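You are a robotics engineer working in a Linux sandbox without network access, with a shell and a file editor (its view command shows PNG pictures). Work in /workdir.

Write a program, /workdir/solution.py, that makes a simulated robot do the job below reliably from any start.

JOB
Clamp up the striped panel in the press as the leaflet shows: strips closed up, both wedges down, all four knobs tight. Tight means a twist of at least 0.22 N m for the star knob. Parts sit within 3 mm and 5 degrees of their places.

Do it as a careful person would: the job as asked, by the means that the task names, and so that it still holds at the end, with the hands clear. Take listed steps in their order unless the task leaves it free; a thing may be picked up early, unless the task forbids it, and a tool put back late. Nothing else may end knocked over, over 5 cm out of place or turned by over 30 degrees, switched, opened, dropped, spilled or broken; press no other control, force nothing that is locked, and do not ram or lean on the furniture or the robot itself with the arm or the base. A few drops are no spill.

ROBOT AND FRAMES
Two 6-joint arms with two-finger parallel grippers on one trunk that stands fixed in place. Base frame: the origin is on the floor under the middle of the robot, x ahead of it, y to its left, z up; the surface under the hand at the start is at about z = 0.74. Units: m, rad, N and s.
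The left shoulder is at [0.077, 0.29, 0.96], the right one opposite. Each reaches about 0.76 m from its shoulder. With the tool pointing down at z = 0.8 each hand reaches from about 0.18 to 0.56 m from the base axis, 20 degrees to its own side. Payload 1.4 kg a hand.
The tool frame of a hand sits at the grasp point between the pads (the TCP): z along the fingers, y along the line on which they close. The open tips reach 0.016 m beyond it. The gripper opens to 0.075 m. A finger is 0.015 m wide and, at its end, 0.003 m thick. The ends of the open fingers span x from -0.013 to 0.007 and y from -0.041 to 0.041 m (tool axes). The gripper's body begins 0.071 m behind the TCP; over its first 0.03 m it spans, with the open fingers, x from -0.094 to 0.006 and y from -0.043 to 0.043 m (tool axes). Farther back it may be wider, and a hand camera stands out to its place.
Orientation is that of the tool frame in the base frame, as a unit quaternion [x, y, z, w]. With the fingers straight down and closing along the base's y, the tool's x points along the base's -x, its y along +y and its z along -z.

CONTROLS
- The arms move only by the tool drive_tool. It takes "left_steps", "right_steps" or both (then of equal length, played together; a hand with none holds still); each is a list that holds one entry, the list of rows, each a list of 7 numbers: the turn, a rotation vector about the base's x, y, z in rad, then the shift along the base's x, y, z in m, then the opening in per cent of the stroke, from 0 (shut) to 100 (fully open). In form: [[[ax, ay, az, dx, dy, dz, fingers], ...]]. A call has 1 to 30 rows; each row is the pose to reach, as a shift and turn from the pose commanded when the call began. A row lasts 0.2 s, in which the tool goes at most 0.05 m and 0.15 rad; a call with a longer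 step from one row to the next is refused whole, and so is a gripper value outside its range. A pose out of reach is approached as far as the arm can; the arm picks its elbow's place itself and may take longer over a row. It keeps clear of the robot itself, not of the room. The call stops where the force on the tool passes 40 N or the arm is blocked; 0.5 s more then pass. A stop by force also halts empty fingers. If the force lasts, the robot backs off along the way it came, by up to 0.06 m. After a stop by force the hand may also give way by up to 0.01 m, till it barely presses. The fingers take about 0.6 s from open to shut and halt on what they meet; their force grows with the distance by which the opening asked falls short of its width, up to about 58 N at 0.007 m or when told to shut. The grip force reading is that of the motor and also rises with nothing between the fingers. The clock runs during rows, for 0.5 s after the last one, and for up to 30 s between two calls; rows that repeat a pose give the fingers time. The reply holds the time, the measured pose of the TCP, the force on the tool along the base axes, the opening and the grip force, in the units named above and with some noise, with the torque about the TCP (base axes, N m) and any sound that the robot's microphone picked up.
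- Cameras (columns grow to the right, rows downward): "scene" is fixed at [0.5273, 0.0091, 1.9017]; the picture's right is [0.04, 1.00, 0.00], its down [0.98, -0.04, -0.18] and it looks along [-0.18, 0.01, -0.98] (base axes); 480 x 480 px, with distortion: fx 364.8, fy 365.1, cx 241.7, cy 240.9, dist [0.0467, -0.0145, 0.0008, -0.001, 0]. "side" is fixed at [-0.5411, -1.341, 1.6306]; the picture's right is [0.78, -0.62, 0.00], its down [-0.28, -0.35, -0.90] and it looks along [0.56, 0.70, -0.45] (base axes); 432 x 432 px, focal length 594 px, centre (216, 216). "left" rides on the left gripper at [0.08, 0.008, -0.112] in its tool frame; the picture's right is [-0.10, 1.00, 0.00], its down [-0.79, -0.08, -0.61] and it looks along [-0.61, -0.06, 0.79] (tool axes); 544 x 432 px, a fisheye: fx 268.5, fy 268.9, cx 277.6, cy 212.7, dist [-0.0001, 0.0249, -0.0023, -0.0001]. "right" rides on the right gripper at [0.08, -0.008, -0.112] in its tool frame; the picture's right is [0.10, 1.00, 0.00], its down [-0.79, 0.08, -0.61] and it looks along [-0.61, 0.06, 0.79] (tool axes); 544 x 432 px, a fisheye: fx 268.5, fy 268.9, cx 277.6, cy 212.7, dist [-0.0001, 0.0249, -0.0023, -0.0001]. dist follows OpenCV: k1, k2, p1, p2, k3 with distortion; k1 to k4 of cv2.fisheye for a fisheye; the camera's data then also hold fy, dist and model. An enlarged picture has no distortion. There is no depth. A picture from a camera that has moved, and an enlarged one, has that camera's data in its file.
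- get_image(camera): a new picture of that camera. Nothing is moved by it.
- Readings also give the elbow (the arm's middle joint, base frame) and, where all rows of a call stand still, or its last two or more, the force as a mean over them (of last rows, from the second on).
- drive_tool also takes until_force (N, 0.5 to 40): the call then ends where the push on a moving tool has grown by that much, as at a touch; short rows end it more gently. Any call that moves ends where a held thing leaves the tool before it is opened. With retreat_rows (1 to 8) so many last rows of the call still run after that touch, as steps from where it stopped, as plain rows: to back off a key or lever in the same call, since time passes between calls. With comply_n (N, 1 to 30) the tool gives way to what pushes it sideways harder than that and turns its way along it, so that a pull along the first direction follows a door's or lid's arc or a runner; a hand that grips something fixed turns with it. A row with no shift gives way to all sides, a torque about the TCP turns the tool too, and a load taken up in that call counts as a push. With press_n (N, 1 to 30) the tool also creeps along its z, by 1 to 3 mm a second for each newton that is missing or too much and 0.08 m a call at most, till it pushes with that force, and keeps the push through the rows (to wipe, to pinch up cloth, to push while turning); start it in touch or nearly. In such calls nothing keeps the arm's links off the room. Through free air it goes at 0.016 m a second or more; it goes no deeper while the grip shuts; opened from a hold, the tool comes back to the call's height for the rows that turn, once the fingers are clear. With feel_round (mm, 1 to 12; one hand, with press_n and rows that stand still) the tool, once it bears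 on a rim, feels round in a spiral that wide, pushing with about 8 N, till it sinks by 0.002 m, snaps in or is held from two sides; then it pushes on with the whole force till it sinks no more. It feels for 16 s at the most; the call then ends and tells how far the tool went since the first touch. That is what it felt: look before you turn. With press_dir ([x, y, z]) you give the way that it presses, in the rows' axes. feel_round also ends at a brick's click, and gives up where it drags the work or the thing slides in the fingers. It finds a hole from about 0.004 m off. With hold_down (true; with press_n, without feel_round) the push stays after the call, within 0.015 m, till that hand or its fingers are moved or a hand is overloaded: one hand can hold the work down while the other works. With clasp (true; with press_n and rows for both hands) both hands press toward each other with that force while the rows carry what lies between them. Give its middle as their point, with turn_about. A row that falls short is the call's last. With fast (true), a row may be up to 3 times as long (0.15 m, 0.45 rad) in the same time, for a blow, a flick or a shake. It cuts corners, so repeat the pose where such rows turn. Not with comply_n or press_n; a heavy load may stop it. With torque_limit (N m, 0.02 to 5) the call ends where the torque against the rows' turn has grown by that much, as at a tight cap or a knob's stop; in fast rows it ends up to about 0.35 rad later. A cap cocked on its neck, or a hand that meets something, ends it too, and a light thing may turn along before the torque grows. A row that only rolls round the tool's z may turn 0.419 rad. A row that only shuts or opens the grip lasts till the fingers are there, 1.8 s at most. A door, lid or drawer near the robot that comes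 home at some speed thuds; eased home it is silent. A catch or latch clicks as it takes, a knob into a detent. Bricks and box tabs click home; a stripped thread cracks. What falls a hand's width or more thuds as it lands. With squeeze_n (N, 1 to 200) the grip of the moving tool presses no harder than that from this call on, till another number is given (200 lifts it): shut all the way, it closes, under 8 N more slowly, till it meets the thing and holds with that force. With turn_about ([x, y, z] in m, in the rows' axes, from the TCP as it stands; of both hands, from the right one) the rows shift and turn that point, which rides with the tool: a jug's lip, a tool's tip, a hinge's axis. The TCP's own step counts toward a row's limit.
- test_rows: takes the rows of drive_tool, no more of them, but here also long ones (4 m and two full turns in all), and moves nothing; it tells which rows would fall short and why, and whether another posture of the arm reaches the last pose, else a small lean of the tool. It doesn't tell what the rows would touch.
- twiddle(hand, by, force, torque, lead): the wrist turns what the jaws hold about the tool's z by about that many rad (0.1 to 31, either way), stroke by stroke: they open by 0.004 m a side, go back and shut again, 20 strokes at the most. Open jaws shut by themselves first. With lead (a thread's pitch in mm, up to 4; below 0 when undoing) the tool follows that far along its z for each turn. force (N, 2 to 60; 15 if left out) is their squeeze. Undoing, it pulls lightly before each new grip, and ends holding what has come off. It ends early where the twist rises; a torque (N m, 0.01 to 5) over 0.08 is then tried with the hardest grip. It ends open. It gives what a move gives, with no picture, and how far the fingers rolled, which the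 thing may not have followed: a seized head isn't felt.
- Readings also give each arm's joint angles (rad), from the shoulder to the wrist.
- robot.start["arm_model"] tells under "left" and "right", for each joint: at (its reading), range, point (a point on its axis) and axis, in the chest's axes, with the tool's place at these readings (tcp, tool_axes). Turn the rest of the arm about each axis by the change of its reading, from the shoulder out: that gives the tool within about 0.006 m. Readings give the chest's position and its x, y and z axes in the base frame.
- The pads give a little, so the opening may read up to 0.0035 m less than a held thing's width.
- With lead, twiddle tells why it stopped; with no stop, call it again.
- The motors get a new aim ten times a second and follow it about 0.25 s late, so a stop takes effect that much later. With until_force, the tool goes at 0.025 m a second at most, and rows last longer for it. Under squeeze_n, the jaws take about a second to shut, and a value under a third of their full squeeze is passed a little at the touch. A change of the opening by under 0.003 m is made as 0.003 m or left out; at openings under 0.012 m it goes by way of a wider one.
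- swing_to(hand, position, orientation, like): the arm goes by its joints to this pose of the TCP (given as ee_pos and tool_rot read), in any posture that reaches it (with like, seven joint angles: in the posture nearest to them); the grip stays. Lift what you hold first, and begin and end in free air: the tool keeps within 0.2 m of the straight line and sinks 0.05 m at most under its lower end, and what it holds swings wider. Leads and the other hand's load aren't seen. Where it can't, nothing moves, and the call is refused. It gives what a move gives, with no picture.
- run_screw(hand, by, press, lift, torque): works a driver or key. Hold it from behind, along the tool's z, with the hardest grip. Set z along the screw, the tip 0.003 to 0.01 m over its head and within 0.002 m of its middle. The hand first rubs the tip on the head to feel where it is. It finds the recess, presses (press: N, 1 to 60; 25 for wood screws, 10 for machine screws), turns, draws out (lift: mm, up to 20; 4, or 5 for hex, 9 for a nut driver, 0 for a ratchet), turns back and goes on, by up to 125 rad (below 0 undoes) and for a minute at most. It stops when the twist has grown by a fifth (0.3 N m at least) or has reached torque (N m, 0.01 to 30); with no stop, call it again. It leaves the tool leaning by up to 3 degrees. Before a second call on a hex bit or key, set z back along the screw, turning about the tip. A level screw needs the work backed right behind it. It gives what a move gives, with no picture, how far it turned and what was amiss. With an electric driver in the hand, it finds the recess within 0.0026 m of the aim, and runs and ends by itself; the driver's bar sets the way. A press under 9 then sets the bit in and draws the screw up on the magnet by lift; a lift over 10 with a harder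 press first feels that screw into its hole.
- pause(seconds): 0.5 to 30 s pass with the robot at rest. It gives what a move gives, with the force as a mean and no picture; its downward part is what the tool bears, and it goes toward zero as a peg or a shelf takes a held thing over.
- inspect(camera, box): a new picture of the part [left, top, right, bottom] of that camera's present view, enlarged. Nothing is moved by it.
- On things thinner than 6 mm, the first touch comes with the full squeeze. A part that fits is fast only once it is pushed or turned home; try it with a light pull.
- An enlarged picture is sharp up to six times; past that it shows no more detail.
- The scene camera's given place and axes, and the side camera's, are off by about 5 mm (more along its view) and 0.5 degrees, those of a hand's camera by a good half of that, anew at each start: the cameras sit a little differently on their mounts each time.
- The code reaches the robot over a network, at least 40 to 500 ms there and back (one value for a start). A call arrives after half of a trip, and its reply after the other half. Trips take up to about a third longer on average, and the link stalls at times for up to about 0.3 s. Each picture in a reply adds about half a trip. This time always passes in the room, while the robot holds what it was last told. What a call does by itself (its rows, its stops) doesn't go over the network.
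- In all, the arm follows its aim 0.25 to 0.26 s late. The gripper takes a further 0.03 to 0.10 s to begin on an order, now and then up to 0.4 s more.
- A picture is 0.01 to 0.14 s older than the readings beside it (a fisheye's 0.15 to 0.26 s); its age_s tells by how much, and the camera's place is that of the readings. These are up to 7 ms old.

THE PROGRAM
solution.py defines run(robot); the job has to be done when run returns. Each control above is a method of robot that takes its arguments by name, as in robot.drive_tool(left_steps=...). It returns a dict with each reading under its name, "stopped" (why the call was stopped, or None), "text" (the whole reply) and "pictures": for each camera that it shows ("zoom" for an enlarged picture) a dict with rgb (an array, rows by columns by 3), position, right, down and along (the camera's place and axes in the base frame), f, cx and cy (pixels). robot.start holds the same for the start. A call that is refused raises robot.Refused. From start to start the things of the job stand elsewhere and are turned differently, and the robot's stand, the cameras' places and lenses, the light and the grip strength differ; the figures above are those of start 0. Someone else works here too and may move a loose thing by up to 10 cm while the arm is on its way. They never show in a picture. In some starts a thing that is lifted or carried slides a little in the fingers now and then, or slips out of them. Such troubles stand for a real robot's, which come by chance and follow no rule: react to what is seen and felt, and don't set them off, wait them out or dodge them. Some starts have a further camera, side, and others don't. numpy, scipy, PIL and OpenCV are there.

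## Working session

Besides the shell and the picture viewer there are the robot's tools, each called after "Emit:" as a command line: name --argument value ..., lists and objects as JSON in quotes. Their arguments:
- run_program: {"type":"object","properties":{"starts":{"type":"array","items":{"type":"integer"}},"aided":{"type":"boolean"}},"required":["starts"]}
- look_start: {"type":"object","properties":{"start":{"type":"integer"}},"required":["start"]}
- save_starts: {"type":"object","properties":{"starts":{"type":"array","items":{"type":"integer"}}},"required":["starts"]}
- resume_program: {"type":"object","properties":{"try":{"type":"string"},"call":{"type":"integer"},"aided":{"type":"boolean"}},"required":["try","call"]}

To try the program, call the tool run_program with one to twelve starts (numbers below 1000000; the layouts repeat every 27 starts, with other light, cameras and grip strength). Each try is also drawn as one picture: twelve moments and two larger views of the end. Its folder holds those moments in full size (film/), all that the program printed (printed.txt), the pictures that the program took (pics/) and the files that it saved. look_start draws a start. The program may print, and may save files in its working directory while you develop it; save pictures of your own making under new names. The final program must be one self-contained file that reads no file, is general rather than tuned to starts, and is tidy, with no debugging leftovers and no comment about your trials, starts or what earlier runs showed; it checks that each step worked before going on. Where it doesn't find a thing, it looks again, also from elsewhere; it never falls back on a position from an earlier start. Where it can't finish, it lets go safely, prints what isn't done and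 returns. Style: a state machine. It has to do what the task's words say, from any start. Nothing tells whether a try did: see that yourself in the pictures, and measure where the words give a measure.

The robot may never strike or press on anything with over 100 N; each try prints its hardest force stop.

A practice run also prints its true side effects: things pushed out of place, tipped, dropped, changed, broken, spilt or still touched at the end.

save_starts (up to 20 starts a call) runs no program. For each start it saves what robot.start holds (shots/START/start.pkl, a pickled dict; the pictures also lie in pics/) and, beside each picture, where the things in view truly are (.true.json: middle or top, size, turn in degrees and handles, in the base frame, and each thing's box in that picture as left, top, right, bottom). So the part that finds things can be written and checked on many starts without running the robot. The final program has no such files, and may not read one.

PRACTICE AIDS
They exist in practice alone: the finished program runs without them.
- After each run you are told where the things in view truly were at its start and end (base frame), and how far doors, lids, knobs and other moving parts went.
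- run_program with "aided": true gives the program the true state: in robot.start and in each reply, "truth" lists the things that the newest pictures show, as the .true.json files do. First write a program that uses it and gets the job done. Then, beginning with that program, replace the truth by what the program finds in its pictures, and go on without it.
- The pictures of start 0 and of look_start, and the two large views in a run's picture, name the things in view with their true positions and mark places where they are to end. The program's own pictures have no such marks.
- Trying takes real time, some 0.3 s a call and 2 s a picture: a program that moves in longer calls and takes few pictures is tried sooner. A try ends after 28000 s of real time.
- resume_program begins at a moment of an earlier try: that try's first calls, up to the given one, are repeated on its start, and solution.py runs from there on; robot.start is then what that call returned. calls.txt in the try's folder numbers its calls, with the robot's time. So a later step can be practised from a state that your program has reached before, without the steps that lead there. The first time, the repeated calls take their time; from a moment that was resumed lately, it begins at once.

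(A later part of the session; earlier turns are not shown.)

Emit:
run_program --starts '[16,14,2,23,5,18]' --aided true

```text
start 16: the program ran to its end; ended at 242 s after 181 calls; force stops 0; side effects: none; picture: runs/008_start16/film.png
truly, at the start (base frame, m): wide ash strip middle [0.534, 0.246, 0.749], turned 1.0 degrees; narrow walnut strip middle [0.635, 0.323, 0.749], turned 177.0 degrees; narrow ash strip middle [0.561, -0.282, 0.749], turned -3.0 degrees; wide walnut strip middle [0.507, -0.338, 0.749], turned 1.0 degrees; narrow ash strip middle [0.508, 0.189, 0.749], turned -3.0 degrees; narrow walnut strip middle [0.623, 0.115, 0.749], turned -175.0 degrees; wide ash strip middle [0.48, 0.398, 0.749], turned 180.0 degrees; press wedge middle [0.75, -0.149, 0.763], turned 171.0 degrees; oak clamping bar middle [0.578, -0.397, 0.75], turned -91.0 degrees; press wedge middle [0.395, -0.141, 0.763], turned 83.0 degrees; oak clamping bar middle [0.551, -0.461, 0.75], turned -93.0 degrees; star knob middle [0.705, -0.594, 0.751], turned 164.0 degrees; star knob middle [0.36, -0.244, 0.751], turned 104.0 degrees; star knob middle [0.45, -0.591, 0.751], turned 45.0 degrees; star knob middle [0.619, -0.553, 0.751], turned -5.0 degrees; model divider middle [0.445, -0.673, 0.8], turned -90.0 degrees
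truly, at the end (base frame, m): wide ash strip middle [0.534, 0.246, 0.749], turned 1.0 degrees; narrow walnut strip middle [0.635, 0.323, 0.749], turned 177.0 degrees; narrow ash strip middle [0.561, -0.282, 0.749], turned -3.0 degrees; wide walnut strip middle [0.507, -0.338, 0.749], turned 1.0 degrees; narrow ash strip middle [0.508, 0.189, 0.749], turned -3.0 degrees; narrow walnut strip middle [0.623, 0.115, 0.749], turned -175.0 degrees; wide ash strip middle [0.48, 0.398, 0.749], turned 180.0 degrees; press wedge middle [0.75, -0.149, 0.763], turned 171.0 degrees; oak clamping bar middle [0.578, -0.397, 0.75], turned -91.0 degrees; press wedge middle [0.395, -0.141, 0.763], turned 83.0 degrees; oak clamping bar middle [0.551, -0.461, 0.75], turned -93.0 degrees; star knob middle [0.705, -0.594, 0.751], turned 164.0 degrees; star knob middle [0.36, -0.244, 0.751], turned 104.0 degrees; star knob middle [0.45, -0.591, 0.751], turned 45.0 degrees; star knob middle [0.619, -0.553, 0.751], turned -5.0 degrees; model divider middle [0.445, -0.673, 0.8], turned -90.0 degrees

start 14: the program ran to its end; ended at 229 s after 181 calls; force stops 0; side effects: none; picture: runs/008_start14/film.png
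truly, at the start (base frame, m): wide ash strip middle [0.478, 0.408, 0.749], turned 5.0 degrees; narrow walnut strip middle [0.541, 0.559, 0.749], turned 165.0 degrees; narrow ash strip middle [0.49, -0.111, 0.749], turned -3.0 degrees; wide walnut strip middle [0.525, -0.171, 0.749], turned -1.0 degrees; narrow ash strip middle [0.536, 0.341, 0.749], turned -2.0 degrees; narrow walnut strip middle [0.507, 0.27, 0.749], turned 9.0 degrees; wide ash strip middle [0.489, 0.517, 0.749], turned 174.0 degrees; press wedge middle [0.723, 0.005, 0.763], turned 40.0 degrees; oak clamping bar middle [0.513, -0.247, 0.75], turned -89.0 degrees; press wedge middle [0.456, -0.343, 0.763], turned -49.0 degrees; oak clamping bar middle [0.535, -0.294, 0.75], turned -90.0 degrees; star knob middle [0.377, -0.344, 0.751], turned -177.0 degrees; star knob middle [0.362, -0.174, 0.751], turned 63.0 degrees; star knob middle [0.777, -0.218, 0.751], turned 130.0 degrees; star knob middle [0.411, -0.399, 0.751], turned -89.0 degrees; model divider middle [0.445, -0.523, 0.8], turned -90.0 degrees
truly, at the end (base frame, m): wide ash strip middle [0.478, 0.408, 0.749], turned 5.0 degrees; narrow walnut strip middle [0.541, 0.559, 0.749], turned 165.0 degrees; narrow ash strip middle [0.49, -0.111, 0.749], turned -3.0 degrees; wide walnut strip middle [0.525, -0.171, 0.749], turned -1.0 degrees; narrow ash strip middle [0.536, 0.341, 0.749], turned -2.0 degrees; narrow walnut strip middle [0.507, 0.27, 0.749], turned 9.0 degrees; wide ash strip middle [0.489, 0.517, 0.749], turned 174.0 degrees; press wedge middle [0.723, 0.005, 0.763], turned 40.0 degrees; oak clamping bar middle [0.513, -0.247, 0.75], turned -89.0 degrees; press wedge middle [0.456, -0.343, 0.763], turned -49.0 degrees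; oak clamping bar middle [0.535, -0.294, 0.75], turned -90.0 degrees; star knob middle [0.377, -0.344, 0.751], turned -177.0 degrees; star knob middle [0.362, -0.174, 0.751], turned 63.0 degrees; star knob middle [0.777, -0.218, 0.751], turned 130.0 degrees; star knob middle [0.411, -0.399, 0.751], turned -89.0 degrees; model divider middle [0.445, -0.523, 0.8], turned -90.0 degrees

start 2: the program ran to its end; ended at 225 s after 181 calls; force stops 0; side effects: none; picture: runs/008_start2/film.png
truly, at the start (base frame, m): wide ash strip middle [0.427, 0.334, 0.749], turned -7.0 degrees; narrow walnut strip middle [0.217, 0.394, 0.749], turned 92.0 degrees; narrow ash strip middle [0.351, -0.216, 0.749], turned 5.0 degrees; wide walnut strip middle [0.46, -0.285, 0.749], turned 1.0 degrees; narrow ash strip middle [0.378, 0.246, 0.749], turned -4.0 degrees; narrow walnut strip middle [0.475, 0.172, 0.749], turned -6.0 degrees; wide ash strip middle [0.468, 0.44, 0.749], turned 178.0 degrees; press wedge middle [0.556, -0.213, 0.763], turned 5.0 degrees; oak clamping bar middle [0.357, -0.341, 0.75], turned -93.0 degrees; press wedge middle [0.613, -0.387, 0.763], turned -123.0 degrees; oak clamping bar middle [0.385, -0.394, 0.75], turned -90.0 degrees; star knob middle [0.402, -0.547, 0.751], turned -29.0 degrees; star knob middle [0.367, -0.466, 0.751], turned 111.0 degrees; star knob middle [0.265, -0.526, 0.751], turned -79.0 degrees; star knob middle [0.607, -0.455, 0.751], turned 117.0 degrees
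truly, at the end (base frame, m): wide ash strip middle [0.427, 0.334, 0.749], turned -7.0 degrees; narrow walnut strip middle [0.217, 0.394, 0.749], turned 92.0 degrees; narrow ash strip middle [0.351, -0.216, 0.749], turned 5.0 degrees; wide walnut strip middle [0.46, -0.285, 0.749], turned 1.0 degrees; narrow ash strip middle [0.378, 0.246, 0.749], turned -4.0 degrees; narrow walnut strip middle [0.475, 0.172, 0.749], turned -6.0 degrees; wide ash strip middle [0.468, 0.44, 0.749], turned 178.0 degrees; press wedge middle [0.556, -0.213, 0.763], turned 5.0 degrees; oak clamping bar middle [0.357, -0.341, 0.75], turned -93.0 degrees; press wedge middle [0.613, -0.387, 0.763], turned -123.0 degrees; oak clamping bar middle [0.385, -0.394, 0.75], turned -90.0 degrees; star knob middle [0.402, -0.547, 0.751], turned -29.0 degrees; star knob middle [0.367, -0.466, 0.751], turned 111.0 degrees; star knob middle [0.265, -0.526, 0.751], turned -79.0 degrees; star knob middle [0.607, -0.455, 0.751], turned 117.0 degrees; model divider middle [0.295, -0.623, 0.8], turned -90.0 degrees

start 23: the program ran to its end; ended at 216 s after 181 calls; force stops 0; side effects: none; picture: runs/008_start23/film.png
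truly, at the start (base frame, m): wide ash strip middle [0.352, 0.34, 0.749], turned 1.0 degrees; narrow walnut strip middle [0.476, 0.423, 0.749], turned -159.0 degrees; narrow ash strip middle [0.391, -0.153, 0.749], turned 2.0 degrees; wide walnut strip middle [0.363, -0.22, 0.749], turned -1.0 degrees; narrow ash strip middle [0.383, 0.278, 0.749], turned 3.0 degrees; narrow walnut strip middle [0.358, 0.215, 0.749], turned -173.0 degrees; wide ash strip middle [0.342, 0.476, 0.749], turned -179.0 degrees; press wedge middle [0.662, -0.272, 0.763], turned 173.0 degrees; oak clamping bar middle [0.343, -0.269, 0.75], turned -89.0 degrees; press wedge middle [0.404, -0.454, 0.763], turned 38.0 degrees; oak clamping bar middle [0.382, -0.345, 0.75], turned -82.0 degrees; star knob middle [0.47, -0.492, 0.751], turned 62.0 degrees; star knob middle [0.253, -0.475, 0.751], turned 160.0 degrees; star knob middle [0.616, -0.206, 0.751], turned -75.0 degrees; star knob middle [0.576, -0.272, 0.751], turned 107.0 degrees; model divider middle [0.295, -0.573, 0.8], turned -90.0 degrees
truly, at the end (base frame, m): wide ash strip middle [0.352, 0.34, 0.749], turned 1.0 degrees; narrow walnut strip middle [0.476, 0.423, 0.749], turned -159.0 degrees; narrow ash strip middle [0.391, -0.153, 0.749], turned 2.0 degrees; wide walnut strip middle [0.363, -0.22, 0.749], turned -1.0 degrees; narrow ash strip middle [0.383, 0.278, 0.749], turned 3.0 degrees; narrow walnut strip middle [0.358, 0.215, 0.749], turned -173.0 degrees; wide ash strip middle [0.342, 0.476, 0.749], turned -179.0 degrees; press wedge middle [0.662, -0.272, 0.763], turned 173.0 degrees; oak clamping bar middle [0.343, -0.269, 0.75], turned -89.0 degrees; press wedge middle [0.404, -0.454, 0.763], turned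 38.0 degrees; oak clamping bar middle [0.382, -0.345, 0.75], turned -82.0 degrees; star knob middle [0.47, -0.492, 0.751], turned 62.0 degrees; star knob middle [0.253, -0.475, 0.751], turned 160.0 degrees; star knob middle [0.616, -0.206, 0.751], turned -75.0 degrees; star knob middle [0.576, -0.272, 0.751], turned 107.0 degrees; model divider middle [0.295, -0.573, 0.8], turned -90.0 degrees

start 5: the program ran to its end; ended at 227 s after 181 calls; force stops 0; side effects: none; picture: runs/008_start5/film.png
truly, at the start (base frame, m): wide ash strip middle [0.42, 0.236, 0.749], turned -1.0 degrees; narrow walnut strip middle [0.445, 0.296, 0.749], turned -176.0 degrees; narrow ash strip middle [0.432, -0.259, 0.749], turned 5.0 degrees; wide walnut strip middle [0.42, -0.328, 0.749], turned -2.0 degrees; narrow ash strip middle [0.432, 0.185, 0.749], turned 0.0 degrees; narrow walnut strip middle [0.386, 0.131, 0.749], turned 5.0 degrees; wide ash strip middle [0.399, 0.391, 0.749], turned 177.0 degrees; press wedge middle [0.599, -0.292, 0.763], turned -133.0 degrees; oak clamping bar middle [0.491, -0.383, 0.75], turned -90.0 degrees; press wedge middle [0.782, -0.308, 0.763], turned 73.0 degrees; oak clamping bar middle [0.422, -0.49, 0.75], turned -79.0 degrees; star knob middle [0.253, -0.235, 0.751], turned -101.0 degrees; star knob middle [0.284, -0.411, 0.751], turned -119.0 degrees; star knob middle [0.368, -0.579, 0.751], turned 47.0 degrees; star knob middle [0.536, -0.577, 0.751], turned -14.0 degrees; model divider middle [0.345, -0.673, 0.8], turned -90.0 degrees
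truly, at the end (base frame, m): wide ash strip middle [0.42, 0.236, 0.749], turned -1.0 degrees; narrow walnut strip middle [0.445, 0.296, 0.749], turned -176.0 degrees; narrow ash strip middle [0.432, -0.259, 0.749], turned 5.0 degrees; wide walnut strip middle [0.42, -0.328, 0.749], turned -2.0 degrees; narrow ash strip middle [0.432, 0.185, 0.749], turned 0.0 degrees; narrow walnut strip middle [0.386, 0.131, 0.749], turned 5.0 degrees; wide ash strip middle [0.399, 0.391, 0.749], turned 177.0 degrees; press wedge middle [0.599, -0.292, 0.763], turned -133.0 degrees; oak clamping bar middle [0.491, -0.383, 0.75], turned -90.0 degrees; press wedge middle [0.782, -0.308, 0.763], turned 73.0 degrees; oak clamping bar middle [0.422, -0.49, 0.75], turned -79.0 degrees; star knob middle [0.253, -0.235, 0.751], turned -101.0 degrees; star knob middle [0.284, -0.411, 0.751], turned -119.0 degrees; star knob middle [0.368, -0.579, 0.751], turned 47.0 degrees; star knob middle [0.536, -0.577, 0.751], turned -14.0 degrees; model divider middle [0.345, -0.673, 0.8], turned -90.0 degrees

start 18: the program ran to its end; ended at 281 s after 181 calls; force stops 0; side effects: none; picture: runs/008_start18/film.png
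truly, at the start (base frame, m): wide ash strip middle [0.425, 0.396, 0.749], turned 0.0 degrees; narrow walnut strip middle [0.533, 0.476, 0.749], turned -161.0 degrees; narrow ash strip middle [0.431, -0.095, 0.749], turned -3.0 degrees; wide walnut strip middle [0.419, -0.163, 0.749], turned 3.0 degrees; narrow ash strip middle [0.466, 0.331, 0.749], turned 8.0 degrees; narrow walnut strip middle [0.438, 0.266, 0.749], turned -2.0 degrees; wide ash strip middle [0.422, 0.5, 0.749], turned -168.0 degrees; press wedge middle [0.624, 0.104, 0.763], turned -133.0 degrees; oak clamping bar middle [0.253, -0.091, 0.75], turned 1.0 degrees; press wedge middle [0.738, -0.155, 0.763], turned 47.0 degrees; oak clamping bar middle [0.545, -0.409, 0.75], turned -96.0 degrees; star knob middle [0.334, -0.443, 0.751], turned 43.0 degrees; star knob middle [0.414, -0.331, 0.751], turned 69.0 degrees; star knob middle [0.644, -0.093, 0.751], turned 82.0 degrees; star knob middle [0.626, -0.155, 0.751], turned -6.0 degrees; model divider middle [0.345, -0.523, 0.8], turned -90.0 degrees
truly, at the end (base frame, m): wide ash strip middle [0.425, 0.396, 0.749], turned 0.0 degrees; narrow walnut strip middle [0.533, 0.476, 0.749], turned -161.0 degrees; narrow ash strip middle [0.431, -0.095, 0.749], turned -3.0 degrees; wide walnut strip middle [0.419, -0.163, 0.749], turned 3.0 degrees; narrow ash strip middle [0.466, 0.331, 0.749], turned 8.0 degrees; narrow walnut strip middle [0.438, 0.266, 0.749], turned -2.0 degrees; wide ash strip middle [0.422, 0.5, 0.749], turned -168.0 degrees; press wedge middle [0.624, 0.104, 0.763], turned -133.0 degrees; oak clamping bar middle [0.253, -0.091, 0.75], turned 1.0 degrees; press wedge middle [0.738, -0.155, 0.763], turned 47.0 degrees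; oak clamping bar middle [0.545, -0.409, 0.75], turned -96.0 degrees; star knob middle [0.334, -0.443, 0.751], turned 43.0 degrees; star knob middle [0.414, -0.331, 0.751], turned 69.0 degrees; star knob middle [0.644, -0.093, 0.751], turned 82.0 degrees; star knob middle [0.626, -0.155, 0.751], turned -6.0 degrees; model divider middle [0.345, -0.523, 0.8], turned -90.0 degrees
```

```bash
cd /workdir; ls; ls runs src; cat src/a_base.py
```

```text
__pycache__
build.sh
core.py
exp_hand.py
lib.py
pics
plot.py
runs
shots
solution.py
src
start0
tmp
tools_m.py
vis.py
runs:
003_start6
004_start6
005_start6
006_start6
007_start1
007_start6
008_start14
008_start16
008_start18
008_start2
008_start23
008_start5

src:
a_base.py
b_kin.py
import cv2
import numpy as np
from scipy.spatial import ConvexHull
from scipy.spatial.transform import Rotation

cv2.setNumThreads(1)

# ---------------------------------------------------------------- geometry

X, Y, Z = np.eye(3)
BENCH = 0.74


def rot(v):
    return cv2.Rodrigues(np.asarray(v, float))[0]


def rotvec(R):
    return Rotation.from_matrix(R).as_rotvec()


def wrap(a, period=2 * np.pi):
    return (a + period / 2) % period - period / 2


def skew(v):
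    return np.array([[0, -v[2], v[1]], [v[2], 0, -v[0]], [-v[1], v[0], 0]])


def unit(v):
    return v / np.linalg.norm(v, axis=-1, keepdims=True)


class Pose:
    """A rigid placement; `a @ b` chains two, `a(points)` maps points."""

    def __init__(self, p=(0, 0, 0), R=np.eye(3)):
        self.p, self.R = np.array(p, float), np.array(R, float)

    @staticmethod
    def flat(x, y, z, yaw=0.0):
        return Pose((x, y, z), rot(Z * yaw))

    def __matmul__(self, other):
        return Pose(self.p + self.R @ other.p, self.R @ other.R)

    def __call__(self, points):
        return np.asarray(points, float) @ self.R.T + self.p

    @property
    def inv(self):
        return Pose(-self.R.T @ self.p, self.R.T)

    @property
    def yaw(self):
        return np.arctan2(self.R[1, 0], self.R[0, 0])

    @property
    def tilt(self):
        return np.arccos(np.clip(self.R[2, 2], -1, 1))

    def shifted(self, d):
        return Pose(self.p + d, self.R)

    def nudged(self, twist, pivot=None):
        """Shift by twist[:3] and turn by twist[3:] about the pivot, in the outer frame's axes."""
        pivot = self.p if pivot is None else pivot
        M = rot(twist[3:])
        return Pose(pivot + M @ (self.p - pivot) + twist[:3], M @ self.R)

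    def twist_to(self, other):
        return np.r_[other.p - self.p, rotvec(other.R @ self.R.T)]


def tool_axes(heading, lean=0.0):
    """Jaws level and across the heading; the fingers lean from straight down toward the heading."""
    return rot(Z * heading) @ rot(-Y * lean) @ np.diag([-1.0, 1.0, -1.0])


# ---------------------------------------------------------------- shapes

BOX_EDGES = [(0, 1), (2, 3), (4, 5), (6, 7), (0, 2), (1, 3), (4, 6), (5, 7), (0, 4), (1, 5), (2, 6), (3, 7)]


def box(x0, x1, y0, y1, z0, z1):
    return np.array([[x, y, z] for x in (x0, x1) for y in (y0, y1) for z in (z0, z1)], float)


def ring(x, y, z, r, n=16):
    a = np.arange(n) * 2 * np.pi / n
    return np.c_[x + r * np.cos(a), y + r * np.sin(a), np.full(n, z)]


def post(x, y, r, z0, z1):
    return np.r_[ring(x, y, z0, r, 10), ring(x, y, z1, r, 10)]


def faces(corners):
    """The planes (normal, offset) round the convex solid with these corners."""
    return np.unique(np.round(ConvexHull(corners).equations, 7), axis=0)


def depth_in(points, solid):
    """Positive inside the solid, negative outside."""
    return -(points @ solid[:, :3].T + solid[:, 3]).max(-1)


def line_samples(a, b, step):
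    a, d = np.asarray(a, float), np.subtract(b, a)
    n = max(2, int(np.linalg.norm(d) / step))
    return a + np.outer((np.arange(n) + 0.5) / n, d), np.tile(unit(d), (n, 1))


def loop_samples(points):
    return points, unit(np.roll(points, -1, 0) - np.roll(points, 1, 0))


class Shape:
    """Convex solids, and points with tangents on the edges that a camera can see."""

    def __init__(self, boxes=(), curves=(), studs=(), solids=(), step=0.004):
        self.studs = studs
        self.solids = [faces(corners) for corners in boxes]
        parts = [self._real(*line_samples(c[a], c[b], step)) for c in boxes for a, b in BOX_EDGES] + list(curves)
        self.P, self.T = (np.concatenate(x) for x in zip(*parts))
        others = [post(x, y, r * 0.97, z0, z1) for x, y, r, z0, z1 in studs] + list(solids)
        self.solids += [faces(corners) for corners in others]
        self.corners = np.concatenate(list(boxes) + others)
        self.middle = (self.corners.min(0) + self.corners.max(0)) / 2
        self.radius = np.linalg.norm(self.corners - self.middle, axis=1).max()

    def _real(self, P, T):
        """Drop edge points that lie inside the union of the boxes or on a flat part of its skin."""
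        u = unit(np.cross(T, [0.36, 0.48, 0.8]))
        a = (np.arange(16) * np.pi / 8 + 0.1)[:, None, None]
        around = P + 3e-4 * (np.cos(a) * u + np.sin(a) * np.cross(T, u))
        filled = np.any([depth_in(around, s) > 0 for s in self.solids], 0).sum(0)
        keep = (np.abs(filled - 8) > 1) & (filled < 15)
        return P[keep], T[keep]

    def edges(self, eye):
        """The fixed edges and the outlines of the round studs as seen from the eye."""
        parts = [(self.P, self.T)]
        for x, y, r, z0, z1 in self.studs:
            toward = np.arctan2(eye[1] - y, eye[0] - x)
            half = np.arccos(r / max(np.hypot(eye[0] - x, eye[1] - y), 1.01 * r))
            for a in (toward - half, toward + half):
                u, v = x + r * np.cos(a), y + r * np.sin(a)
                parts.append(line_samples((u, v, z0), (u, v, z1), 0.0025))
        return tuple(np.concatenate(x) for x in zip(*parts))

    def hides(self, points, eye):
        """Which of the points this shape covers from the eye (all in its own frame)."""
        D = eye - points
        along = np.clip(((self.middle - points) * D).sum(1) / (D * D).sum(1), 0, 1)
        near = np.flatnonzero(np.linalg.norm(points + along[:, None] * D - self.middle, axis=1) < self.radius)
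        covered = np.zeros(len(points), bool)
        for solid in self.solids if len(near) else ():
            height = points[near] @ solid[:, :3].T + solid[:, 3] + 1e-4
            slope = D[near] @ solid[:, :3].T
            slope[np.abs(slope) < 1e-12] = 1e-12
            t = -height / slope
            covered[near] |= np.where(slope < 0, t, 0).max(1).clip(0) < np.where(slope > 0, t, 1).min(1).clip(None, 1)
        return covered


# The press's frame: origin on the bench amid the studs, x toward the fence.
RUNNER_TOP, PANEL_TOP, BAR_TOP, STUD_TOP = 0.032, 0.050, 0.070, 0.084
FENCE_X, RAIL_END_X, RAIL_Y = 0.1085, -0.084, 0.1212
STUD_X, STUD_Y, SLOT_Y = 0.1213, 0.0551, 0.1002
STRIP_HALF, STRIP_HEIGHT, TONGUE = 0.120, 0.018, 0.004


def press_shape():
    boxes = [box(-0.1362, 0.1360, -0.1422, 0.1422, 0, 0.012), box(FENCE_X, 0.1345, -0.1362, 0.1362, 0.012, 0.047)]
    curves, studs = [], []
    for s in (-1, 1):
        block = box(-0.1343, -0.1030, s * 0.0821, s * 0.1182, 0.012, 0.0472)
        block[[5, 7], 0] = -0.1085
        boxes += [block,
                  box(RAIL_END_X, FENCE_X, s * RAIL_Y, s * 0.1362, 0.012, 0.041),
                  box(-0.1103, FENCE_X, s * STUD_Y - 0.013, s * STUD_Y + 0.013, 0.012, RUNNER_TOP),
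                  box(-0.1343, -0.1103, s * STUD_Y - 0.013, s * STUD_Y + 0.013, 0.012, 0.047)]
        for e in (-1, 1):
            studs.append((e * STUD_X, s * STUD_Y, 0.004, 0.047, STUD_TOP - 0.001))
            curves += [loop_samples(ring(e * STUD_X, s * STUD_Y, STUD_TOP, 0.003, 8)),
                       loop_samples(ring(e * 0.0902, s * 0.0221, 0.01201, 0.0038, 8))]
    return Shape(boxes, curves, studs)


def strip_shape(width, tongues=False):
    """Along x, standing on z = 0; the width is that of the top face."""
    boxes = [box(-STRIP_HALF, STRIP_HALF, -width / 2, width / 2, 0, STRIP_HEIGHT)]
    if tongues:
        boxes.append(box(-STRIP_HALF, STRIP_HALF, -width / 2 - TONGUE, width / 2 + TONGUE, 0.006, 0.012))
    return Shape(boxes)


def bar_shape():
    holes = [loop_samples(ring(e * STUD_X, 0, 0.02001, 0.005, 14)) for e in (-1, 1)]
    return Shape([box(-0.136, 0.136, -0.013, 0.013, 0, 0.020)], holes)


def wedge_shape():
    """The upright face looks along +x, the sloping one along -x."""
    body = box(-0.0135, 0.0135, -0.015, 0.015, 0, 0.045)
    body[[0, 2], 0] = -0.0065
    return Shape([body], step=0.002)


def knob_shape():
    a = np.arange(48) * np.pi / 24
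    r = 0.0163 + 0.0012 * np.cos(6 * a)
    star = lambda z: np.c_[r * np.cos(a), r * np.sin(a), np.full(len(a), z)]
    curves = [loop_samples(c) for c in (star(0.0205), star(0.010), ring(0, 0, 0.02201, 0.006), ring(0, 0, 0.02201, 0.0042))]
    return Shape(curves=curves, solids=[post(0, 0, 0.0155, 0.010, 0.0205), post(0, 0, 0.009, 0, 0.022)])


SHAPES = {"press": press_shape(), "wide ash": strip_shape(0.036), "narrow ash": strip_shape(0.026),
          "wide walnut": strip_shape(0.028, True), "narrow walnut": strip_shape(0.020, True),
          "bar": bar_shape(), "wedge": wedge_shape(), "knob": knob_shape()}


# ---------------------------------------------------------------- pictures

class View:
    """One picture with its lens; points are given in the camera's own frame."""

    def __init__(self, picture):
        u, _, v = np.linalg.svd(np.array([picture["right"], picture["down"], picture["along"]], float).T)
        self.given = Pose(picture["position"], u @ v)
        self.rgb = np.asarray(picture["rgb"])
        self.focal = np.array([picture["f"], picture.get("fy", picture["f"])], float)
        self.centre = np.array([picture["cx"], picture["cy"]], float)
        self.dist = np.array(picture.get("dist", np.zeros(5)), float)
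        self.fisheye = picture.get("model") == "fisheye"
        self.size = np.array(self.rgb.shape[1::-1])
        self._smooth = self._maps = None

    def pixels(self, C):
        k, xy = self.dist, C[..., :2]
        if self.fisheye:
            r = np.linalg.norm(xy, axis=-1)
            t = np.arctan2(r, C[..., 2])
            s = t * t
            n = xy * (t * (1 + s * (k[0] + s * (k[1] + s * (k[2] + s * k[3])))) / np.maximum(r, 1e-9))[..., None]
        else:
            n = xy / np.maximum(C[..., 2:], 1e-4)
            s = np.minimum((n * n).sum(-1, keepdims=True), 2)
            n = n * (1 + s * (k[0] + s * (k[1] + s * k[4])) + 2 * (n @ k[[3, 2]])[..., None]) + s * k[[3, 2]]
        return n * self.focal + self.centre

    def shows(self, C, margin=4):
        uv = self.pixels(C)
        inside = (C[..., 2] > 0.01) & np.all((uv > margin) & (uv < self.size - 1 - margin), -1)
        return inside & (np.linalg.norm(uv - self.centre, axis=-1) < 1.1 * self.focal[0]) if self.fisheye else inside

    def gradient(self, C):
        """Pixels per metre of a point's motion: N x 2 x 3."""
        uv = self.pixels(C)
        return np.stack([(self.pixels(C + 1e-5 * e) - uv) / 1e-5 for e in (X, Y, Z)], -1)

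    @property
    def smooth(self):
        if self._smooth is None:
            self._smooth = cv2.GaussianBlur(np.sqrt(self.rgb.astype(np.float32) + 8) * 16, (0, 0), 0.7)
        return self._smooth

    @property
    def edge_maps(self):
        """For each of eight normal directions, the distance to the nearest edge that has it."""
        if self._maps is None:
            image = cv2.GaussianBlur(self.smooth, (0, 0), 0.8)
            gx, gy = cv2.Sobel(image, -1, 1, 0), cv2.Sobel(image, -1, 0, 1)
            size = np.hypot(gx, gy)
            best = size.argmax(2)[..., None]
            gx, gy = (np.take_along_axis(g, best, 2)[..., 0] for g in (gx, gy))
            low = max(12.0, 3.0 * np.percentile(size.max(2), 30))
            edge = cv2.Canny(gx.astype(np.int16), gy.astype(np.int16), low, 1.8 * low, L2gradient=True) > 0
            direction = np.arctan2(gy, gx) * 8 / np.pi
            self._maps = np.stack([cv2.distanceTransform(
                np.uint8(~(edge & (np.abs(wrap(direction - k, 8)) < 1.1))), cv2.DIST_L2, 3) for k in range(8)])
        return self._maps

    def edge_peaks(self, uv, normal, reach, keep=3):
        """Offsets and strengths of the clearest colour steps along each normal."""
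        s = np.arange(-reach - 1.5, reach + 1.51, 0.5)
        along = np.c_[-normal[:, 1], normal[:, 0]]
        profile = 0
        for side in (-1.5, 0, 1.5):
            g = ((uv + side * along)[:, None] + s[:, None] * normal[:, None]).astype(np.float32)
            profile = profile + cv2.remap(self.smooth, g[..., 0], g[..., 1], cv2.INTER_CUBIC, borderMode=cv2.BORDER_REPLICATE)
        step = np.linalg.norm(profile[:, 2:] - profile[:, :-2], axis=2) / 5.2
        a, b, c = step[:, :-2], step[:, 1:-1], step[:, 2:]
        strength = np.where((b > a) & (b >= c) & (b > 2.5), b, 0)
        offset = s[2:-2] + np.clip(0.25 * (a - c) / np.minimum(a - 2 * b + c, -1e-6), -0.5, 0.5)
        order = np.argsort(-strength, 1)[:, :keep]
        return np.take_along_axis(offset, order, 1), np.take_along_axis(strength, order, 1)
```

```bash
cd /workdir; cat src/b_kin.py; cat exp_hand.py; cat solution.py; cat tools_m.py; cat build.sh
```

```text
# ---------------------------------------------------------------- kinematics

SIDE = {"left": 1, "right": -1}
SHOULDER_X, SHOULDER_Y, SHOULDER_Z, SHOULDER_OUT = 0.06, 0.30, 0.96, 0.02
UPPER_ARM, FOREARM, WRIST, HAND = 0.264, np.array([0.245, 0, 0.06]), 0.074, np.array([0.1664, 0, -0.044])
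FLANGE_TO_TOOL = np.array([[0, 0, 1.0], [0, 1, 0], [-1, 0, 0]])
JOINT_LOW = np.array([-2.4, -1.4, 0.42, -1.48, 0.10, -2.0])
JOINT_HIGH = np.array([2.4, 2.0, 2.9, 1.48, 3.04, 2.0])


def shoulder(side):
    return np.array([SHOULDER_X, side * SHOULDER_Y, SHOULDER_Z])


def chain(side, q):
    """The tool's pose, and a point on and the axis of each of the six joints."""
    R1 = rot(-side * q[0] * Z)
    R2 = R1 @ rot(q[1] * Y)
    R3 = R2 @ rot((q[2] - np.pi / 2) * Y)
    R4 = R3 @ rot(q[3] * Y)
    R5 = R4 @ rot(side * (q[4] - np.pi / 2) * Z)
    R6 = R5 @ rot(-side * q[5] * X)
    points = np.cumsum([shoulder(side), R1[:, 0] * SHOULDER_OUT, R2[:, 2] * UPPER_ARM, R3 @ FOREARM, R4[:, 0] * WRIST, 0 * X], 0)
    axes = np.array([-side * Z, R1[:, 1], R1[:, 1], R1[:, 1], side * R4[:, 2], -side * R5[:, 0]])
    return Pose(points[5] + R6 @ HAND, R6 @ FLANGE_TO_TOOL), points, axes


def forward(side, q):
    return chain(side, q)[0]


def jacobian(side, q):
    tool, points, axes = chain(side, q)
    return np.r_[np.cross(axes, tool.p - points).T, axes.T]


def inverse(side, tool):
    """The joint angles for a tool pose, elbow up, or None if the arm is too short."""
    flange = tool.R @ FLANGE_TO_TOOL.T
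    wrist = tool.p - flange @ HAND - shoulder(side)
    swing = np.arctan2(wrist[1], wrist[0])
    R1 = rot(swing * Z)
    pointing = R1.T @ flange[:, 0]
    pitch, sway = np.arctan2(-pointing[2], pointing[0]), np.arcsin(np.clip(pointing[1], -1, 1))
    out = np.hypot(wrist[0], wrist[1]) - SHOULDER_OUT - WRIST * np.cos(pitch)
    up = wrist[2] + WRIST * np.sin(pitch)
    forearm = np.linalg.norm(FOREARM)
    cosine = (out * out + up * up - UPPER_ARM ** 2 - forearm ** 2) / (2 * UPPER_ARM * forearm)
    if abs(cosine) > 1:
        return None
    bend = np.arccos(cosine)
    q2 = np.arctan2(out, up) - np.arctan2(forearm * np.sin(bend), UPPER_ARM + forearm * cosine)
    q3 = bend + np.arctan2(FOREARM[2], FOREARM[0])
    roll = (R1 @ rot(pitch * Y) @ rot(sway * Z)).T @ flange
    return np.array([-side * swing, q2, q3, pitch - q2 - q3 + np.pi / 2, np.pi / 2 + side * sway,
                     -side * np.arctan2(roll[2, 1], roll[1, 1])])


def joint_room(q):
    """How far the posture is from the nearest joint limit; negative beyond it."""
    return -1.0 if q is None else min((q - JOINT_LOW).min(), (JOINT_HIGH - q).min())
from core import *
import pickle
np.set_printoptions(precision=4,suppress=True,linewidth=170)
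BAND=np.array([5.5,18.5,9.5,9.5,10.5,9.])*1e-3
class H:
    def __init__(s,robot,name):
        s.robot,s.name,s.side=robot,name,SIDE[name]; s.take(robot.start); s.aim=s.q.copy(); s.dir=np.zeros(6); s.bias=np.array([0,-2.5e-3,0,0,0,0]); s.grip=100
    def take(s,r):
        n=s.name; s.r=r; q=np.delete(r[n+'_joint angles'],2); read=Pose(r[n+'_ee_pos'],Rotation.from_quat(r[n+'_tool_rot']).as_matrix())
        w=np.r_[[1e4]*3,[1.2e3]*3]
        s.q=q+np.linalg.lstsq(np.r_[jacobian(s.side,q)*w[:,None],np.eye(6)*2e3],np.r_[forward(s.side,q).twist_to(read)*w,np.zeros(6)],rcond=None)[0]
        s.F=np.r_[r[n+'_ft_force'],r[n+'_moment']]; s.w=r[n+'_grip_width']
    def swing(s,pose):
        s.take(s.robot.swing_to(hand=s.name,position=list(pose.p),orientation=list(Rotation.from_matrix(pose.R).as_quat()))); s.aim=inverse(s.side,pose); s.dir=np.zeros(6)
    def send(s,aims,grip=None,**kw):
        s.grip=s.grip if grip is None else grip
        for k in range(0,len(aims),30):
            base=forward(s.side,s.aim); rows=[]
            for a in aims[k:k+30]:
                t=base.twist_to(forward(s.side,a)); rows.append([*map(float,t[3:]),*map(float,t[:3]),s.grip])
            r=s.robot.drive_tool(**{s.name+'_steps':[rows]},**kw); s.take(r); s.aim=np.array(aims[k:k+30][-1])
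            if r['stopped']: print('stopped',r['stopped']); break
    def goq(s,q,v=.035,w=.11,grip=None,hold=0,nmin=1):
        d=q-s.q; s.dir=np.where(np.abs(d)>1.5e-3,np.sign(d),0)
        end=np.where(s.dir!=0,q+s.dir*BAND+s.bias,s.aim)
        n=nmin
        while True:
            A=[s.aim+(end-s.aim)*k/n for k in range(n+1)]; P=[forward(s.side,a) for a in A]; T=np.array([a.twist_to(b) for a,b in zip(P,P[1:])])
            f=max(np.linalg.norm(T[:,:3],axis=1).max()/v,np.linalg.norm(T[:,3:],axis=1).max()/w)
            if f<=1: break
            n=max(n+1,int(n*f))
        s.send(A[1:]+A[-1:]*hold,grip)
def tiles(robot):
    r=robot.get_image(camera='scene'); v=View(r['pictures']['scene']); out=[r['pictures']['scene']]
    for x in (.17,.51):
        for y in (-.68,-.36,-.04,.28):
            uv=v.pixels(v.given.inv(box(x,x+.34,y,y+.32,BENCH,BENCH+.02))); lo,hi=np.clip(uv.min(0)-2,0,480),np.clip(uv.max(0)+2,0,480)
            if (hi-lo).min()>20: out.append(robot.inspect(camera='scene',box=[int(a) for a in (*lo,*hi)])['pictures']['zoom'])
    return out,r.get('truth')
def park(h): h.swing(Pose([.17,.42*h.side,1.0],tool_axes(.85*h.side)))
import sys,os,time
sys.path.insert(0,'/workdir')
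from exp_hand import *
def run(robot):
    start=int(os.getcwd().split('start')[-1]); pp=pickle.load(open('/workdir/tmp/presspos.pkl','rb'))[start]
    Hs=[H(robot,n) for n in SIDE]; log=dict(views=[],fingers=[],rep=[])
    for h in Hs: park(h)
    log['tiles'],log['truth']=tiles(robot)
    rng=np.random.default_rng(start)
    for h in Hs:
        def view(tag):
            time.sleep(.25); r=robot.get_image(camera=h.name); log['views'].append(dict(h=h.name,tag=tag,q=h.q.copy(),aim=h.aim.copy(),dir=h.dir.copy(),F=h.F,w=h.w,pic=r['pictures'][h.name]))
        for g in (100,45,0):
            h.send([h.aim]*4,g); r=robot.inspect(camera=h.name,box=[180,130,376,286]); log['fingers'].append(dict(h=h.name,w=h.w,pic=r['pictures']['zoom'],q=h.q.copy(),wide=robot.get_image(camera=h.name)['pictures'][h.name]))
        h.goq(inverse(h.side,Pose([.35,.12*h.side+pp[1]*.5,.96],tool_axes(-.4*h.side))),grip=100); view('first')
        n=0
        while n<18:
            lean=rng.uniform(-.1,.9); p=pp+[rng.uniform(-.14,.08),rng.uniform(-.12,.12)+.04*h.side,rng.uniform(.13,.2)]
            pose=Pose(p,tool_axes(rng.uniform(-1.9,1.2)*h.side,lean)); q=inverse(h.side,pose)
            if joint_room(q)<.06: continue
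            c=pose([.08,0,-.112]); look=pose.R@[-.45,0,.89]; hit=c+look*(BENCH+.03-c[2])/look[2]
            if c[2]<.89 or np.abs(hit-pp)[:2].max()>.13: continue
            if min(min(forward(h.side,h.q+(q-h.q)*k/10)([[0,0,0],[.09,0,-.11]])[:,2]) for k in range(11))<.86: continue
            n+=1; h.goq(q); log['rep'].append(dict(h=h.name,tag='big',want=q,q=h.q.copy(),aim=h.aim.copy(),dir=h.dir.copy(),F=h.F)); view('big')
            if n%6==0:
                u=np.array([1,1,-1,1,1,1.])*rng.choice([-1,1],6); u[2]=-u[1]
                for k in (1,-1): h.goq(q+k*u*.012,nmin=3); view('small')
                for k in range(4):
                    h.goq(q+u*.03); h.goq(q,nmin=(2,2,5,5)[k]); log['rep'].append(dict(h=h.name,tag='rep%d'%k,want=q,q=h.q.copy(),aim=h.aim.copy(),dir=h.dir.copy(),F=h.F))
        h.goq(inverse(h.side,Pose([.3,.25*h.side,.98],tool_axes(0)))); park(h)
    pickle.dump(log,open('log.pkl','wb'))
import pickle, numpy as np, cv2, json
from PIL import Image
def load(s): return pickle.load(open(f'/workdir/shots/{s}/start.pkl','rb'))
def truth(s,c='scene'): return json.load(open(f'/workdir/shots/{s}/pics/000_{c}.true.json'))['things']
def save(a,n): Image.fromarray(a).save('/workdir/tmp/'+n)
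def grid(ims,nc):
    h=max(i.shape[0] for i in ims); w=max(i.shape[1] for i in ims)
    nr=(len(ims)+nc-1)//nc
    G=np.zeros((nr*h,nc*w,3),np.uint8)
    for k,i in enumerate(ims):
        G[k//nc*h:k//nc*h+i.shape[0],k%nc*w:k%nc*w+i.shape[1]]=i
    return G
#!/bin/bash
cd /workdir; cat src/[a-z]_*.py > core.py
```

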